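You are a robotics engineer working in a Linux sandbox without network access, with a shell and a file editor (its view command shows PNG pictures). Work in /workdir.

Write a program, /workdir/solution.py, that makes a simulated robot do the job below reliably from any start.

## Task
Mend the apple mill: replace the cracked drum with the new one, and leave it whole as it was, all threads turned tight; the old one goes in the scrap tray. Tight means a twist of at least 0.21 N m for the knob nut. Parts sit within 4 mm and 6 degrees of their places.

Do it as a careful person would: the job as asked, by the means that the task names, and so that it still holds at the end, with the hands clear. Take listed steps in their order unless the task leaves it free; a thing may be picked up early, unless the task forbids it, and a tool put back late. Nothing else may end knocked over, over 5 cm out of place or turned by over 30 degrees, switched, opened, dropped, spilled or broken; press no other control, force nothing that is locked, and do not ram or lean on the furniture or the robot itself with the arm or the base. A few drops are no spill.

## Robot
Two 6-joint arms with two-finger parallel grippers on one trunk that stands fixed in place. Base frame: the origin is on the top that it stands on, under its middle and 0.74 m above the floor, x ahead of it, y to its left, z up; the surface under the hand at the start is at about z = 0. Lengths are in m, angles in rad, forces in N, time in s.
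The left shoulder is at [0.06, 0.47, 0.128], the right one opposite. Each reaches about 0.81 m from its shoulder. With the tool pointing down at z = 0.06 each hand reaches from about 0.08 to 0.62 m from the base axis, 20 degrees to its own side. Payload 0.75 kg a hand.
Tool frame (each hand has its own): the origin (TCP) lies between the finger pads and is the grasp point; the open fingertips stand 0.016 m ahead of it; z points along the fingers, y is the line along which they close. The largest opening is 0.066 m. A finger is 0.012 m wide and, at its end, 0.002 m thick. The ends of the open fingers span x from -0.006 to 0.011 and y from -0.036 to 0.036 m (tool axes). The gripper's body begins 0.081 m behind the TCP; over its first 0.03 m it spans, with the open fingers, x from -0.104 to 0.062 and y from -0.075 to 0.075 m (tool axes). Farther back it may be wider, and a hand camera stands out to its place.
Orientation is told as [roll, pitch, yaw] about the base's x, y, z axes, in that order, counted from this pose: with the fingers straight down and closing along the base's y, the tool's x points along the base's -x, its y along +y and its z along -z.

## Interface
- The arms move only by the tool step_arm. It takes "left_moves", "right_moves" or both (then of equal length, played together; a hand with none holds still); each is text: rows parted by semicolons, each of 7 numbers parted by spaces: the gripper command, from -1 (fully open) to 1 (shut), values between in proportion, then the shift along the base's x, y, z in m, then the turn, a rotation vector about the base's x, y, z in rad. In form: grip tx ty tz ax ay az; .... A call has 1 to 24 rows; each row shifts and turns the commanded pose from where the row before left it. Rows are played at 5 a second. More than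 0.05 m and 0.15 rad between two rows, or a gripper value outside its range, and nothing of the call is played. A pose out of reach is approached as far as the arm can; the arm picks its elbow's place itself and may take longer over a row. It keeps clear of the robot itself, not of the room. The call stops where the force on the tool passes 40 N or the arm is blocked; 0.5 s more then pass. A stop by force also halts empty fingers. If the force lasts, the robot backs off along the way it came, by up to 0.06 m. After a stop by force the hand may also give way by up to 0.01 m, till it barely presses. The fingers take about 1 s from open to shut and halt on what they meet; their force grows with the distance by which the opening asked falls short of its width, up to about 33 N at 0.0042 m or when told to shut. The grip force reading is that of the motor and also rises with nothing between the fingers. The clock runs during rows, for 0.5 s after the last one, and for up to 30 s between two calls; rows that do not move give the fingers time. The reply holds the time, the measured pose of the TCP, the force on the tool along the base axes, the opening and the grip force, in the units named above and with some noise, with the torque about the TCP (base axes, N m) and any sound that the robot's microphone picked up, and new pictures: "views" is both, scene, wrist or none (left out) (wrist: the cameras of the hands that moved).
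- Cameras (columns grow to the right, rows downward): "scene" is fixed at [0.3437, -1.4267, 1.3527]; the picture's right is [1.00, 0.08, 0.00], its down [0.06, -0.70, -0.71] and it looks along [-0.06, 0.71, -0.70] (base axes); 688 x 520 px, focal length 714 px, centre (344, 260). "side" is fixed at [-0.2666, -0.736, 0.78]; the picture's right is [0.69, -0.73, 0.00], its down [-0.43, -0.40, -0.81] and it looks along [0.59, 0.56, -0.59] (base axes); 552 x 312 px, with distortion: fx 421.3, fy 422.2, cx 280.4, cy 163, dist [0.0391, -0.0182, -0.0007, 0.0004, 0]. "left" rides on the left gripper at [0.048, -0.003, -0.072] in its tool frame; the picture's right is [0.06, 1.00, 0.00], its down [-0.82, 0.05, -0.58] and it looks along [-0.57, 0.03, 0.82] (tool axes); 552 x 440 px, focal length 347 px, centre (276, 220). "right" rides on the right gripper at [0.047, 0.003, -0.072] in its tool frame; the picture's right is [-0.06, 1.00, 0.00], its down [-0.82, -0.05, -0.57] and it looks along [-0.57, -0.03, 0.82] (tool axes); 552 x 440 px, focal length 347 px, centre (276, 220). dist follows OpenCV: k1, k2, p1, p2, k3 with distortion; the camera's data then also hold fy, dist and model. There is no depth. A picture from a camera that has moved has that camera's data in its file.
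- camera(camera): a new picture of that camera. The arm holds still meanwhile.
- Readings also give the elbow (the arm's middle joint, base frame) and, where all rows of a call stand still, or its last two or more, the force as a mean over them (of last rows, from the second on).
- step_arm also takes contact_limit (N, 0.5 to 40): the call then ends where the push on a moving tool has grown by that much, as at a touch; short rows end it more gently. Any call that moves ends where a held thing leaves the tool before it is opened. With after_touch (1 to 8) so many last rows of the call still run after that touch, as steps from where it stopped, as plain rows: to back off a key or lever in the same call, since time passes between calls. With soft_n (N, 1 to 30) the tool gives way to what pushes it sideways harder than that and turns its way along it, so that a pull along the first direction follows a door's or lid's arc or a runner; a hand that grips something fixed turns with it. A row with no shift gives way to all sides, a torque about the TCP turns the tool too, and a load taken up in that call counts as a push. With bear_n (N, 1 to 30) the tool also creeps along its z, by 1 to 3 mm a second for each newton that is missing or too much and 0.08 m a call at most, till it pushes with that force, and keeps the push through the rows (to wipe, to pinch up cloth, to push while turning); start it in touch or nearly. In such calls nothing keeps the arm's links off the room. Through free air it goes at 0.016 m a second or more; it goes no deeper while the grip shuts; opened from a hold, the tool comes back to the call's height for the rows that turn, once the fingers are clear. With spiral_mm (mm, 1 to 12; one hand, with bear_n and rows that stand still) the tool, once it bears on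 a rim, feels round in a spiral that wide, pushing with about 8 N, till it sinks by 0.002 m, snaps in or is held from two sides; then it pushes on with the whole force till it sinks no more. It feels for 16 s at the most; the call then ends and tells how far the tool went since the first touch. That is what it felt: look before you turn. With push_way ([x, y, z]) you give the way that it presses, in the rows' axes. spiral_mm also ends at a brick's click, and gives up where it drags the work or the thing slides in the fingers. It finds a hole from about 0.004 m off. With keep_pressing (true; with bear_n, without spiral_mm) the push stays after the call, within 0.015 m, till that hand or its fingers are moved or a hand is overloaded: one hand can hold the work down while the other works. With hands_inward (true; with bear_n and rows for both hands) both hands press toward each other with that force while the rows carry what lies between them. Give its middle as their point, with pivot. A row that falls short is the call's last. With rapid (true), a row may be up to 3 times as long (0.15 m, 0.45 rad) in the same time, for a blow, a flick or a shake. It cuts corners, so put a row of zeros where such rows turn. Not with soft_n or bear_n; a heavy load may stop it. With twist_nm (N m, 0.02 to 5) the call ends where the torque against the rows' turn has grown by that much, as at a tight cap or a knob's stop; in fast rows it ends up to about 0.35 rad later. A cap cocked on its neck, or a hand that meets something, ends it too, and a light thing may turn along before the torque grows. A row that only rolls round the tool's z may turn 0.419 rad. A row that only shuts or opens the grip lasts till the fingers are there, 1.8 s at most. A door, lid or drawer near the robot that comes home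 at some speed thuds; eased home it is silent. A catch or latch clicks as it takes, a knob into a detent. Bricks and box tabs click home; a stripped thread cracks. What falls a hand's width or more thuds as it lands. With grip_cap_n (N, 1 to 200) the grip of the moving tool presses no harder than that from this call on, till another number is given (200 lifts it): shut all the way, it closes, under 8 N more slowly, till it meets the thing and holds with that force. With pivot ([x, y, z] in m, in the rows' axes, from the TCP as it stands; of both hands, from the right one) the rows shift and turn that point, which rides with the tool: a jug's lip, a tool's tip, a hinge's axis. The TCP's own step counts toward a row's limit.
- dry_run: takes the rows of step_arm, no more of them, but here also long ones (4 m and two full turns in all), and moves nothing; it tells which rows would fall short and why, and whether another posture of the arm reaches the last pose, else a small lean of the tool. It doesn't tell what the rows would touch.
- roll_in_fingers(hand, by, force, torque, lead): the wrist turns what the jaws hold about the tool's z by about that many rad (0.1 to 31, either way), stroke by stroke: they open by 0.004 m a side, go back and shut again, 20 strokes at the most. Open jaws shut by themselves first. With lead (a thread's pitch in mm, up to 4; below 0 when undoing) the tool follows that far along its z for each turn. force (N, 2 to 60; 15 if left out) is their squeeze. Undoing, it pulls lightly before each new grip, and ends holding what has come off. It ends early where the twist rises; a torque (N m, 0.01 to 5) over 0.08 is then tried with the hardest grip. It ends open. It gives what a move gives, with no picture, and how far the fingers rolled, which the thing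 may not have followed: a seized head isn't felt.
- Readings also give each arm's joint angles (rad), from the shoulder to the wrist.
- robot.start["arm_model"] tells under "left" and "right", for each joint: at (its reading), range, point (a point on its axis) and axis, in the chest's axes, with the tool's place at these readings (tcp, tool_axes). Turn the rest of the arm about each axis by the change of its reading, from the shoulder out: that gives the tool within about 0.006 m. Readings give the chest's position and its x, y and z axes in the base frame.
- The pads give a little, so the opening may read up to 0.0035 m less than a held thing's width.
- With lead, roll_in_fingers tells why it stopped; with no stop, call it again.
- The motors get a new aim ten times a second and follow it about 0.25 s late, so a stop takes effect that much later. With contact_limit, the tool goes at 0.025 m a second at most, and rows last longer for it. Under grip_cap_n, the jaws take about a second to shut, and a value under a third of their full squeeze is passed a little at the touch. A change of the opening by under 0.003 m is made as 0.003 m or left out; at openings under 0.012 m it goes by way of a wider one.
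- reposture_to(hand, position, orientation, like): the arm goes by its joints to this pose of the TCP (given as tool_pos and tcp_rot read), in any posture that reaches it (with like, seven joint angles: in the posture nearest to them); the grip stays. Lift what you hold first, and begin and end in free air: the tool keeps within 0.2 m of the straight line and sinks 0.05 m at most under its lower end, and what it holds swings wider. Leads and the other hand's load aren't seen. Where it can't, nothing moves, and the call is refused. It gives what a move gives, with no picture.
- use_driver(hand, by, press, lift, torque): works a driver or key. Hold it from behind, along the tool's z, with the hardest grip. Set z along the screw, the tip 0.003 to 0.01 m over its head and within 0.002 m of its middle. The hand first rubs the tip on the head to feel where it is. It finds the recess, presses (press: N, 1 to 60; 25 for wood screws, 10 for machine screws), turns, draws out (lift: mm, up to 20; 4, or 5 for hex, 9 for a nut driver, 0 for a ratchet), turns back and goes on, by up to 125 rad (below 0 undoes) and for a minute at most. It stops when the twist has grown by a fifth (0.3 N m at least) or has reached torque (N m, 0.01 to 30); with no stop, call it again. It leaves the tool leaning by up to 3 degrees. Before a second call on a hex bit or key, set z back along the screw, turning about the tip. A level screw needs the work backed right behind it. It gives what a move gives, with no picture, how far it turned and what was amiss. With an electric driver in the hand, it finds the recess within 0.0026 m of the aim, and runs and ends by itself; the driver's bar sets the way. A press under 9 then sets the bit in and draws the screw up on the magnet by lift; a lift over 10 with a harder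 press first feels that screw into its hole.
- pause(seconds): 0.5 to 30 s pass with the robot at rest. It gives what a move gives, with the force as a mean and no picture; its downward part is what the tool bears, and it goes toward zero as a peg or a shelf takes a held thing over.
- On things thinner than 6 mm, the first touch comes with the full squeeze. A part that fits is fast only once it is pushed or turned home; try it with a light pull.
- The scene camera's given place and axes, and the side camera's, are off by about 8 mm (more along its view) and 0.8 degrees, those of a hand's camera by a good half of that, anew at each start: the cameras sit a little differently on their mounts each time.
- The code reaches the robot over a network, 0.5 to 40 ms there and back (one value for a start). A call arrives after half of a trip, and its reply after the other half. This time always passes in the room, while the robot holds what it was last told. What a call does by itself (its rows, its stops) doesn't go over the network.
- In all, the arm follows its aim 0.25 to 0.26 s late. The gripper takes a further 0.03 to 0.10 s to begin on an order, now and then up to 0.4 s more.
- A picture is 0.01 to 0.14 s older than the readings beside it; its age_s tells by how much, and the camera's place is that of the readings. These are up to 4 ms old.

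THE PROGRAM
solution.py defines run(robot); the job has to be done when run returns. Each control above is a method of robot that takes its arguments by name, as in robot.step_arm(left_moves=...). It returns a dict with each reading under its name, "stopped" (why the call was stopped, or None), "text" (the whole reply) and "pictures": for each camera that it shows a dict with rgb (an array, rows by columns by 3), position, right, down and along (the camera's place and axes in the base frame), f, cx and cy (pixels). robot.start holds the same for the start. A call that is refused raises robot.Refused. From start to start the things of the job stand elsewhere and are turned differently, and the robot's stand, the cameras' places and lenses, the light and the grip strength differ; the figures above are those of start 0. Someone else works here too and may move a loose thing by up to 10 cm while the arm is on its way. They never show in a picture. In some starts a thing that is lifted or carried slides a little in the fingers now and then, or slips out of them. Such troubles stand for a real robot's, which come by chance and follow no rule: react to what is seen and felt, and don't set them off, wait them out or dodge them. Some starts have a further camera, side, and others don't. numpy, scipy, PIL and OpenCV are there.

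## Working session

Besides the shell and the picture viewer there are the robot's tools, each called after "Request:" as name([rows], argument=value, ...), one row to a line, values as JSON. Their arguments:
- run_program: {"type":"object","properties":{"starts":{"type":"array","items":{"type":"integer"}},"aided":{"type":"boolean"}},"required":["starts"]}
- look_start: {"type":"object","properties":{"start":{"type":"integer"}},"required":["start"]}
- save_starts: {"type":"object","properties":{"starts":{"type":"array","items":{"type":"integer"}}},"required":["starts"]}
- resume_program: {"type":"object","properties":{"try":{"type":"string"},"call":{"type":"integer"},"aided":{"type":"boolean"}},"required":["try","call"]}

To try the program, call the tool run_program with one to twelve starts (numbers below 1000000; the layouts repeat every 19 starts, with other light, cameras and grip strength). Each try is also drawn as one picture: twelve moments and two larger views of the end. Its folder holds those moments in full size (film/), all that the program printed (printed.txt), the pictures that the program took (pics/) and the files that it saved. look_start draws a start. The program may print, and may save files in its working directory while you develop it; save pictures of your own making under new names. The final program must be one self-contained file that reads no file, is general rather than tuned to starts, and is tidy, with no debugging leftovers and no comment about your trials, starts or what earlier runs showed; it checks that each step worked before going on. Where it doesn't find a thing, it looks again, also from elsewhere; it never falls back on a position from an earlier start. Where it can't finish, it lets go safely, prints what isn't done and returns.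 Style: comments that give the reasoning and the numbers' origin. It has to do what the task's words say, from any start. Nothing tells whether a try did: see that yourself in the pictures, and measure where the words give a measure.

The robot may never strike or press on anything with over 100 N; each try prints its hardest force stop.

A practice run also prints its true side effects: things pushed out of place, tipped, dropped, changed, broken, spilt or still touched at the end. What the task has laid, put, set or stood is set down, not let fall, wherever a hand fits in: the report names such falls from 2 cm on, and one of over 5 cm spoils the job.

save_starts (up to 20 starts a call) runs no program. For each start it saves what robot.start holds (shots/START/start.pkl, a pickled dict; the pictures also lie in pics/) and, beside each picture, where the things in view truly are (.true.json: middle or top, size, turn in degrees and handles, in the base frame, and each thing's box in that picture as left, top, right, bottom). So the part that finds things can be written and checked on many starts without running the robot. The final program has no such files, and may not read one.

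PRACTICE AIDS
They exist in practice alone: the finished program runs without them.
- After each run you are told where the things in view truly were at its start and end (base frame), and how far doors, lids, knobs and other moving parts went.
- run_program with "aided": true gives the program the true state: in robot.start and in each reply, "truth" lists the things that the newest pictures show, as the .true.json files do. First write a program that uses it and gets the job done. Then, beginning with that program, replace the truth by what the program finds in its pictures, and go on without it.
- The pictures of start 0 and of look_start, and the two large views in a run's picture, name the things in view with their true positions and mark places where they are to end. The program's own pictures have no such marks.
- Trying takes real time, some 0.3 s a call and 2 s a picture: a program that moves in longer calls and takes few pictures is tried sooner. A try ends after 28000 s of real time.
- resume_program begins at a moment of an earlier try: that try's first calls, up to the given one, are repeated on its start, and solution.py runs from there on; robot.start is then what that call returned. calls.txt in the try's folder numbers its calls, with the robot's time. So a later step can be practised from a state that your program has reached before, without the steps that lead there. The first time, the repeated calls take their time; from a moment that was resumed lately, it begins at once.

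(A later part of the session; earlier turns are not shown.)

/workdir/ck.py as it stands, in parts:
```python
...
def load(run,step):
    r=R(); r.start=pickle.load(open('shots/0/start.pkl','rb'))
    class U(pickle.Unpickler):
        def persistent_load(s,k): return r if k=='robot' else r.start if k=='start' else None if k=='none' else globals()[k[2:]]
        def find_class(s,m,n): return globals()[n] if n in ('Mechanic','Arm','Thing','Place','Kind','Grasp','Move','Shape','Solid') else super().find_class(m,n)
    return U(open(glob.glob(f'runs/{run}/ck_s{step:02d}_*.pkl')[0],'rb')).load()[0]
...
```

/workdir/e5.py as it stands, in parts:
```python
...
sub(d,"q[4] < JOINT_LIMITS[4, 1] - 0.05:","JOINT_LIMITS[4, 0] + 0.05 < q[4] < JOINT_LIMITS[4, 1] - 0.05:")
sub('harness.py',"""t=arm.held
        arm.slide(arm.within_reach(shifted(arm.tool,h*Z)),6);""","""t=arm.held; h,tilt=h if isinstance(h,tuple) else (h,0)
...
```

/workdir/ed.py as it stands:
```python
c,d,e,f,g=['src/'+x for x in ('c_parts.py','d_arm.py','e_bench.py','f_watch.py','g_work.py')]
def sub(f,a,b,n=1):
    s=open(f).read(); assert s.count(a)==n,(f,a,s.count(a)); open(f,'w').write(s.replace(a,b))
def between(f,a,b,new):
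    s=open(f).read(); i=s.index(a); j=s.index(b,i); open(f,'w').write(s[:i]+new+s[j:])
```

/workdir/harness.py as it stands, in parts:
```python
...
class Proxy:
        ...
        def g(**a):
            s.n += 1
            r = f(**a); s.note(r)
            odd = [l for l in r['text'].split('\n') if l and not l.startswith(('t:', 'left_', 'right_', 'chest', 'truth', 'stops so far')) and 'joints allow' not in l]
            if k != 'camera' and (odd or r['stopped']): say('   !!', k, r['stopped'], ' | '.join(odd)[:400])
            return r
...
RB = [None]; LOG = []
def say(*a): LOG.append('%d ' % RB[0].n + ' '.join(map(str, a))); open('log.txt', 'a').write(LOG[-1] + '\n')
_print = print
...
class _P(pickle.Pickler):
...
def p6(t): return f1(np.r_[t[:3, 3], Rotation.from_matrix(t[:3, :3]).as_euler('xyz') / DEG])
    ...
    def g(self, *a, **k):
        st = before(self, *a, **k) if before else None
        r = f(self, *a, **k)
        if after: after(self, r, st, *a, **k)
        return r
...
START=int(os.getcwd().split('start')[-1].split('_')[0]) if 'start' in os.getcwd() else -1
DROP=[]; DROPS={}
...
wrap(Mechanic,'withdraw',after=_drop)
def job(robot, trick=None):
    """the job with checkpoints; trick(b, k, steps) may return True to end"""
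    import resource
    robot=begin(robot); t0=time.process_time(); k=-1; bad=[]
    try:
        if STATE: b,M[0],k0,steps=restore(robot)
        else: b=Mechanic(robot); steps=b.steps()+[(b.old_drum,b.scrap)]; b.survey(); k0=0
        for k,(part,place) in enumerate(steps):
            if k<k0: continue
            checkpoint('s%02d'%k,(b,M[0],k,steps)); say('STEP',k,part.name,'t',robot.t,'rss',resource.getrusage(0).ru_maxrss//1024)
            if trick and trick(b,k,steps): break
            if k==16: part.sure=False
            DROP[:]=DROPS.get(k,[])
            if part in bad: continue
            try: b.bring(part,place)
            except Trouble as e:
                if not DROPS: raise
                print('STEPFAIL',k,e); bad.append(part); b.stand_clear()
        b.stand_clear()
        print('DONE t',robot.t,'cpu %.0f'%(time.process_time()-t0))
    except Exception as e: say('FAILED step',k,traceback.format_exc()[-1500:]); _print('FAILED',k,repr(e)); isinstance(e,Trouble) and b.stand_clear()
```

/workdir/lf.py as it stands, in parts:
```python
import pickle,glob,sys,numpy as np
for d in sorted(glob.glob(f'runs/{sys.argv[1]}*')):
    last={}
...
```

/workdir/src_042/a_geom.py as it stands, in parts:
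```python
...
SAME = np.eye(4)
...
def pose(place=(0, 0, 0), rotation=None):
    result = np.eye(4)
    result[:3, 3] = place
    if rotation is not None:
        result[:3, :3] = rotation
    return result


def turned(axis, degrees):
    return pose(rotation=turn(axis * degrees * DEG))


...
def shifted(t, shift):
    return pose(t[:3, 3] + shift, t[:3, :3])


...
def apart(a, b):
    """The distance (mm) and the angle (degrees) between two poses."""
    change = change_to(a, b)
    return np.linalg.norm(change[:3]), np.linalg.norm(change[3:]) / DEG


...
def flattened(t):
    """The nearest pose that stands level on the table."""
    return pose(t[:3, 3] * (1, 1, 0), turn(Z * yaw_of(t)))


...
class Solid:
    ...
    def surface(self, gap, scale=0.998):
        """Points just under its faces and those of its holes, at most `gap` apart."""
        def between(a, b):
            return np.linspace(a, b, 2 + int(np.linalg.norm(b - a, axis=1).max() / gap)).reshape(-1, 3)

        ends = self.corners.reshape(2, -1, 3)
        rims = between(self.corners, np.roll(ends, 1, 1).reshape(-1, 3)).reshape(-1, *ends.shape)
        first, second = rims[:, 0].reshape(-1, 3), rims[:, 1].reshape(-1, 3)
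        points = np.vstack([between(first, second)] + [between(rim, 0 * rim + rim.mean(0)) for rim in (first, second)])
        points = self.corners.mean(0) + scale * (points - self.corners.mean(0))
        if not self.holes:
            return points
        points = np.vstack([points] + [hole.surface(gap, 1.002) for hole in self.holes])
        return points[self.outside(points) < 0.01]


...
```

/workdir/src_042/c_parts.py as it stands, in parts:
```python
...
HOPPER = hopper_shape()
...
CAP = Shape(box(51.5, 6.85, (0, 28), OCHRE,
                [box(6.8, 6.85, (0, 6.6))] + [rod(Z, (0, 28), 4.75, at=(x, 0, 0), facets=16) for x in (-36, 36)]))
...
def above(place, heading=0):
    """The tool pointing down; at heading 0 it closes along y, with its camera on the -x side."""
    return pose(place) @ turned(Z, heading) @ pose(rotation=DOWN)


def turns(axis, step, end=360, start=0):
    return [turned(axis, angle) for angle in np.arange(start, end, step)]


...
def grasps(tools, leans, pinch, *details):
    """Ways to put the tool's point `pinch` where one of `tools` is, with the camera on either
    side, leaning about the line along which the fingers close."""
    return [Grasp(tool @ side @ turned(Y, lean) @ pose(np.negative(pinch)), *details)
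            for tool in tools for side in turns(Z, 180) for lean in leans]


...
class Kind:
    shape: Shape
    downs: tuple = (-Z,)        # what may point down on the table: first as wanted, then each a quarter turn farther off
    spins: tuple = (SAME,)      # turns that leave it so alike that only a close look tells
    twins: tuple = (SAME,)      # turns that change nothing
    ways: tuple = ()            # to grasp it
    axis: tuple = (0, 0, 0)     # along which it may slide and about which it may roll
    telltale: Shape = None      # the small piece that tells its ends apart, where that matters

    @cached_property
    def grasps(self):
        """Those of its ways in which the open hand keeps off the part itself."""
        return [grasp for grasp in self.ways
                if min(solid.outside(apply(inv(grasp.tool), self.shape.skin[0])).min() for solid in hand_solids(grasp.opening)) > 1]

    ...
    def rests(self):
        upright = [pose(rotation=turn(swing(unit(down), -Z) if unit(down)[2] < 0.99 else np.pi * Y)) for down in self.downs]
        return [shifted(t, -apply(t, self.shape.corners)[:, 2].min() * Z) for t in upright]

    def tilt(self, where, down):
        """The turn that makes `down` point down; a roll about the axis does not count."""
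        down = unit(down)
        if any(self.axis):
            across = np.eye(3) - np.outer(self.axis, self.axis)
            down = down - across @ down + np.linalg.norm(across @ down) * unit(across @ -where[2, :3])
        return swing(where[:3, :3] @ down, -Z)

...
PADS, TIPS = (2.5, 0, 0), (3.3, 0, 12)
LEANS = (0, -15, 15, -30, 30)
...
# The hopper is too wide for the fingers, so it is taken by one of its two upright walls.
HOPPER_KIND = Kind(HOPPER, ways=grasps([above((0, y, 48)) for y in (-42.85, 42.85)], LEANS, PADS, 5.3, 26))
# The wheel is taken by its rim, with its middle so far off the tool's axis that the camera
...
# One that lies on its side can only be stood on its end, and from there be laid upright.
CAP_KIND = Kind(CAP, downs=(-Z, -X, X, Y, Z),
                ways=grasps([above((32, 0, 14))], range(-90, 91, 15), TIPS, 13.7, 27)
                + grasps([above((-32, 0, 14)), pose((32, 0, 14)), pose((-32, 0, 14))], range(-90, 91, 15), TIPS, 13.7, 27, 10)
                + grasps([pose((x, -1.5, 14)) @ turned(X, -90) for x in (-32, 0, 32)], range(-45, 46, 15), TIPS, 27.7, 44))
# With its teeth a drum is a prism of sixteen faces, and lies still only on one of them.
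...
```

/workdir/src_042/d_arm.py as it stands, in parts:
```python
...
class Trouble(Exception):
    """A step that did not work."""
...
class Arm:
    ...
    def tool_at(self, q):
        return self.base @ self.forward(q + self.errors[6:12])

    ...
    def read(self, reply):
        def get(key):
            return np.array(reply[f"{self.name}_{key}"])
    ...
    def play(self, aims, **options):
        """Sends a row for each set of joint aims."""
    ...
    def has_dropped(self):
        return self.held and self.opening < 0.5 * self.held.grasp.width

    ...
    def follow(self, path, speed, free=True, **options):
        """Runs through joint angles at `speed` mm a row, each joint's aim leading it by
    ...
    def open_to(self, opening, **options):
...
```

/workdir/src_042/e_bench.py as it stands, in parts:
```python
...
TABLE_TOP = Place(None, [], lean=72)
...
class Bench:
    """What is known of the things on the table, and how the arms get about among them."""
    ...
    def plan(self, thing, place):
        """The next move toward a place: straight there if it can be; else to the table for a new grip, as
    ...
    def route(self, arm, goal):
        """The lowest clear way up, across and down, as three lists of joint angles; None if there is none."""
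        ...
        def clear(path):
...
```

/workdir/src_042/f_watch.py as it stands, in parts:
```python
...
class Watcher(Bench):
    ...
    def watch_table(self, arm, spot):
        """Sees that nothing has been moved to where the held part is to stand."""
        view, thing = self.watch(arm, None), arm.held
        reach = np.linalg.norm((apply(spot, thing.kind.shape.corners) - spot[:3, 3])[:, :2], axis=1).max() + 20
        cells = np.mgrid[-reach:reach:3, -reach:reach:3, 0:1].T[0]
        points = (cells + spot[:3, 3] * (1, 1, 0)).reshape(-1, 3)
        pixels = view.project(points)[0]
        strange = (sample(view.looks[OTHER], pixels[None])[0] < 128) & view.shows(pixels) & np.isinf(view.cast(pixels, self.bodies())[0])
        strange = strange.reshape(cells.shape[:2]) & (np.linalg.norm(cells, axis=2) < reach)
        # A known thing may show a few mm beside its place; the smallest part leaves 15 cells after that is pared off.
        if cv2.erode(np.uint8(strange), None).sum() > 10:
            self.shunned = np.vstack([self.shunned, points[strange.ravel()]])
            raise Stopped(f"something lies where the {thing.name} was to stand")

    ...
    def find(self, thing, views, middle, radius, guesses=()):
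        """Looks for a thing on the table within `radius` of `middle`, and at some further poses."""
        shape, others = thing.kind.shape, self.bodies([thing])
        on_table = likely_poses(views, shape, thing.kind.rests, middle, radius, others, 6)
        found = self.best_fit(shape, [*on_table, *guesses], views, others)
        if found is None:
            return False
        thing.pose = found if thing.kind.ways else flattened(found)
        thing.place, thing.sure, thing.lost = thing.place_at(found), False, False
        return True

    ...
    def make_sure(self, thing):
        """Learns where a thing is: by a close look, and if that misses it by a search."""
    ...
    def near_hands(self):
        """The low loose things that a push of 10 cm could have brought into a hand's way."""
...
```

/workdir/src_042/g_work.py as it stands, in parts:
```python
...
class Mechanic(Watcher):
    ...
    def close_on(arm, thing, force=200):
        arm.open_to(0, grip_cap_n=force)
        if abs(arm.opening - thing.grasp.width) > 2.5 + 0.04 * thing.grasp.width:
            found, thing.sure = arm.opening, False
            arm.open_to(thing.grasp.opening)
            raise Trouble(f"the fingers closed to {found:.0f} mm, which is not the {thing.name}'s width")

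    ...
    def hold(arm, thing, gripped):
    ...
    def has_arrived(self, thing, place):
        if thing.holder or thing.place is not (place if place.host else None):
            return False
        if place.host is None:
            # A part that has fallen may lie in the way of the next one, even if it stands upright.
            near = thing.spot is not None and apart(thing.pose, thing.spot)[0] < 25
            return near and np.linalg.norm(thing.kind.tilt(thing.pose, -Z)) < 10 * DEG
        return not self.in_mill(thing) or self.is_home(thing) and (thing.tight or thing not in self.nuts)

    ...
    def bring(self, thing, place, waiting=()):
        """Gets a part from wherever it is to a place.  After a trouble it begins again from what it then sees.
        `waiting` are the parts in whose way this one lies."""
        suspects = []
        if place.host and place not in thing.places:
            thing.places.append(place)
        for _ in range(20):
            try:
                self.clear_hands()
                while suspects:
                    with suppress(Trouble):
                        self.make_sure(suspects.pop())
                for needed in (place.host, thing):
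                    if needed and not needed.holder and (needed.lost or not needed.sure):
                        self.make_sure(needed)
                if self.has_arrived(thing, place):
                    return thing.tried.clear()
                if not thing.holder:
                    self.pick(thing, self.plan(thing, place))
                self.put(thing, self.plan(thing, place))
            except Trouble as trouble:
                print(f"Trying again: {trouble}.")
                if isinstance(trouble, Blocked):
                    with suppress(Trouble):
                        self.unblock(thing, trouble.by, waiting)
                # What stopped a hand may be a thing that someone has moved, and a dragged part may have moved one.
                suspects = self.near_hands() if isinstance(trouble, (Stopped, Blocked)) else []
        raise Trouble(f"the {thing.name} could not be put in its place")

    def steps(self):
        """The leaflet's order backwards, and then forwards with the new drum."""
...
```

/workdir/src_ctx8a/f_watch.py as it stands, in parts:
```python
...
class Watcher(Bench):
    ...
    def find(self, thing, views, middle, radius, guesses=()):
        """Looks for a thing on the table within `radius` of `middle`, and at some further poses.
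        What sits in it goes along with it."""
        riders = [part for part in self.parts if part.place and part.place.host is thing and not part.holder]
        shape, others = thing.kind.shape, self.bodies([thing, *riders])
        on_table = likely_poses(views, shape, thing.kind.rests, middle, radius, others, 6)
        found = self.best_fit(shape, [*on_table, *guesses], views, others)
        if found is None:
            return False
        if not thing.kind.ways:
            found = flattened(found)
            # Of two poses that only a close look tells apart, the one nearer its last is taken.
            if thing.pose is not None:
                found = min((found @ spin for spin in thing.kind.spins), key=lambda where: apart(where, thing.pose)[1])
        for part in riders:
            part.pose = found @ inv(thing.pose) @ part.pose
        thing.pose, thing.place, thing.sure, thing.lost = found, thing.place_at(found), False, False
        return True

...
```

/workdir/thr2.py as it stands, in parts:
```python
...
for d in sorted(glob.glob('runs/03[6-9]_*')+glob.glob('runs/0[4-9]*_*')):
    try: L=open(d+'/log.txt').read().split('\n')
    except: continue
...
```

View /workdir/v/a.png

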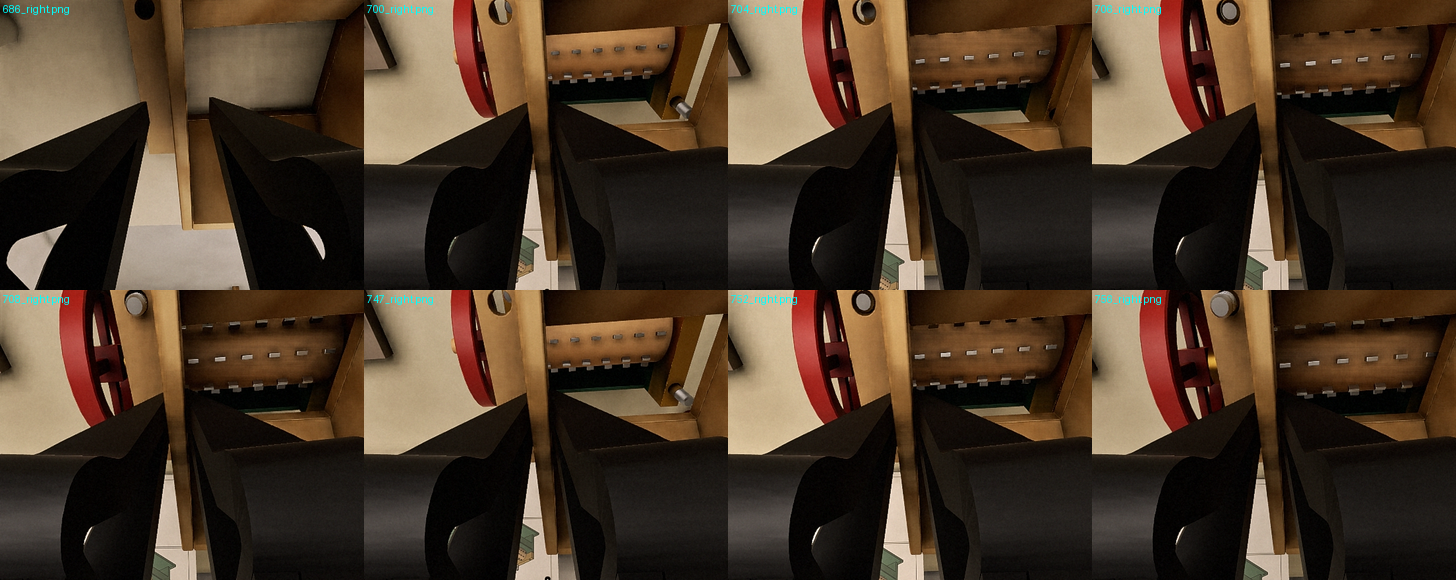

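```bash
cd /workdir && cat > p1.py <<'EOF'
exec(open('ed.py').read())
sub(c,'''HOPPER_KIND = Kind(HOPPER, ways=grasps([above((0, y, 48)) for y in (-42.85, 42.85)], LEANS, PADS, 5.3, 26))''',
'''# Fallen, it lies on the rims of plate and funnel, or upside down; its plate then gives a hold.
HOPPER_KIND = Kind(HOPPER, downs=(-Z, 2.84 * X - Z, -2.84 * X - Z, 2.16 * Y + Z, Z - 2.16 * Y, Z), alikes=turns(Z, 180),
                   ways=grasps([above((0, y, 48)) for y in (-42.85, 42.85)], (*LEANS, -45, 45, -60, 60), PADS, 5.3, 26)
                   + grasps([side @ pose((x, 57, 3.85)) @ turned(X, 90) for side in turns(Z, 180) for x in (-15, 15)],
                            (0, -45, 45), TIPS, 7.5, 24, 5)
                   + grasps([pose((x, y, 6)) for x in (-10, 10) for y in (-53.95, 53.95)], (0, -55, 55), TIPS, 27.7, 42, 5))''')
sub(c,'''CAP_KIND = Kind(CAP, downs=(-Z, -X, X, Y, Z),''','''CAP_KIND = Kind(CAP, downs=(-Z, -X, X, Y, -Y, Z), alikes=turns(Z, 180),''')
sub(c,'''+ grasps([pose((x, -1.5, 14)) @ turned(X, -90) for x in (-32, 0, 32)], range(-45, 46, 15), TIPS, 27.7, 44))''',
'''+ grasps([side @ pose((x, -1.5, 14)) @ turned(X, -90) for side in turns(Z, 180) for x in (-32, 0, 32)],
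                         range(-45, 46, 15), TIPS, 27.7, 44))''')
sub(c,'''    ways: tuple = ()            # to grasp it''','''    alikes: tuple = (SAME,)     # turns that no look tells, though it is to go back the way it was
    ways: tuple = ()            # to grasp it''')
sub(f,'''        thing.pose = found if thing.kind.ways else flattened(found)
''','''        if thing.pose is not None:
            found = min((found @ alike for alike in thing.kind.alikes), key=lambda where: apart(where, thing.pose)[1])
        thing.pose = found if thing.kind.ways else flattened(found)
''')
sub(g,'''                while suspects:
                    with suppress(Trouble):
                        self.make_sure(suspects.pop())
                for needed in (place.host, thing):
                    if needed and not needed.holder and (needed.lost or not needed.sure):
                        self.make_sure(needed)
''','''                for needed in (place.host, thing):
                    if needed and not needed.holder and (needed.lost or not needed.sure):
                        self.make_sure(needed)
                for suspect in suspects:
                    if suspect is not thing:
                        with suppress(Trouble):
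                            self.make_sure(suspect)
''')
sub(g,'''                # What stopped a hand may be a thing that someone has moved, and a dragged part may have moved one.
                suspects = self.near_hands() if isinstance(trouble, (Stopped, Blocked)) else []
''','''                # What stopped a hand may be a thing that someone has moved; a part that fell or was dragged may have hit one.
                if isinstance(trouble, (Stopped, Blocked)) or any(arm.has_dropped() for arm in self.arms):
                    suspects = self.near_hands()
''')
sub(g,'''                for suspect in suspects:
                    if suspect is not thing:
                        with suppress(Trouble):
                            self.make_sure(suspect)
''','''                while suspects:
                    with suppress(Trouble):
                        self.make_sure(suspects.pop())
''')
sub(g,"suspects = self.near_hands()\n","suspects = [other for other in self.near_hands() if other is not thing]\n")
s=open('harness.py').read()
s=s.replace('''def job(robot''','''SLIP=[]; SLIPS={}; _go=Bench.go
def _slipgo(b,arm,goal):
    """practice only: lets the part fall somewhere on its way"""
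    if SLIP and arm.held and (legs:=b.route(arm,goal)):
        s=SLIP.pop(0); path=sum(map(list,legs),[]); P=np.array([arm.tool_at(q)[:3,3] for q in [arm.q]+path]); d=np.cumsum(np.linalg.norm(np.diff(P,axis=0),axis=1))
        cut=[q for q,x in zip(path,d) if x<=s]
        if cut: arm.follow(cut,14)
        t=arm.held; say('FORCED DROP',t.name,'%.0f'%s,p6(t.where)); arm.held=None; arm.open_to(arm.opening+7); arm.play([arm.aim]*3); arm.held=t; arm.open_to(0)
    _go(b,arm,goal)
Bench.go=_slipgo
SAID=[]
def print(*a):
    say('PRINT', *a); SAID.append(a)
    if not str(a[0]).startswith('Trying'): _print(RB[0].n, *a)
    elif SAID[-4:]==[a]*4 and 'slipped' not in a[0]: SAID.clear(); raise Trouble('4x '+a[0])
def job(robot''')
s=s.replace("DROP[:]=DROPS.get(k,[])","DROP[:]=DROPS.get(k,[]); SLIP[:]=SLIPS.get(k,[])").replace("if not DROPS: raise","if not (DROPS or SLIPS): raise")
open('harness.py','w').write(s)
EOF
python3 p1.py; cat > exp20.py <<'EOF'
def run(robot):
    rng=np.random.default_rng(START)
    for k in range(16):
        p,s=rng.random(),rng.uniform(0,160)
        if p<{2:.8,3:.4,12:.4}.get(k,.25): SLIPS[k]=[s]
    job(robot)
EOF
cat > t6.py <<'EOF'
exec(open('ck.py').read())
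import warnings; warnings.simplefilter('ignore')
print(len(HOPPER_KIND.ways),len(HOPPER_KIND.grasps),[sum(g.width==w for g in HOPPER_KIND.grasps) for w in (5.3,7.5,27.7)],len(CAP_KIND.grasps))
rng=np.random.default_rng(1)
for name,step,at in (('hopper',2,(140,27)),('cap',5,(120,100))):
  for k in range(6):
    b=load('039_start3%d'%rng.choice([0,1,2,4]),step); t=b.hopper if step==2 else b.caps[0]; t.place=None; t.pose=pose((*at,0))@turned(Z,rng.uniform(0,360))@t.kind.rests[k]; t0=time.time(); seq=[]
    for n in b.nuts: n.pose=shifted(n.pose,(0,-900,0))
    try:
        for _ in range(5):
            m=b.plan(t,TABLE_TOP); t.pose=m.local; r=[i for i,d in enumerate(t.kind.downs) if np.linalg.norm(t.kind.tilt(t.pose,d))<.1][0]; seq.append((r,m.grasp.width))
            if r==0: break
    except Trouble as e: seq.append(str(e))
    print(name,k,seq,'%.0fs'%(time.time()-t0))
EOF
timeout 550 python3 t6.py 2>&1 | tail -20
```

```text
84 52 [28, 24, 0] 180
hopper 0 [(0, 5.3)] 2s
hopper 1 [(0, 5.3)] 2s
hopper 2 [(0, 5.3)] 2s
hopper 3 [(3, 7.5), (2, 7.5), (0, 5.3)] 6s
hopper 4 [(2, 7.5), (0, 5.3)] 4s
hopper 5 ['no hand gets at the hopper'] 2s
cap 0 [(0, 13.7)] 1s
cap 1 [(0, 13.7)] 1s
cap 2 [(0, 13.7)] 1s
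cap 3 [(1, 27.7), (0, 13.7)] 4s
cap 4 [(1, 27.7), (0, 13.7)] 5s
cap 5 [(1, 13.7), (0, 13.7)] 4s
```

```bash
cd /workdir && sed -i 's/return points\[self.outside(points) < 0.01\]/return points[self.outside(points) < 0.005]/' src/a_geom.py && sed -i "s/  for k in range(6):/  for k in (3,5,5):/" t6.py && timeout 550 python3 t6.py 2>&1 | tail -8
```

```text
84 64 [28, 24, 12] 180
hopper 3 [(1, 7.5), (0, 5.3)] 4s
hopper 5 [(1, 27.7), (0, 5.3)] 4s
hopper 5 [(1, 27.7), (0, 5.3)] 4s
cap 3 [(3, 27.7), (1, 27.7), (0, 13.7)] 6s
cap 5 [(1, 13.7), (0, 13.7)] 3s
cap 5 [(0, 13.7)] 2s
```

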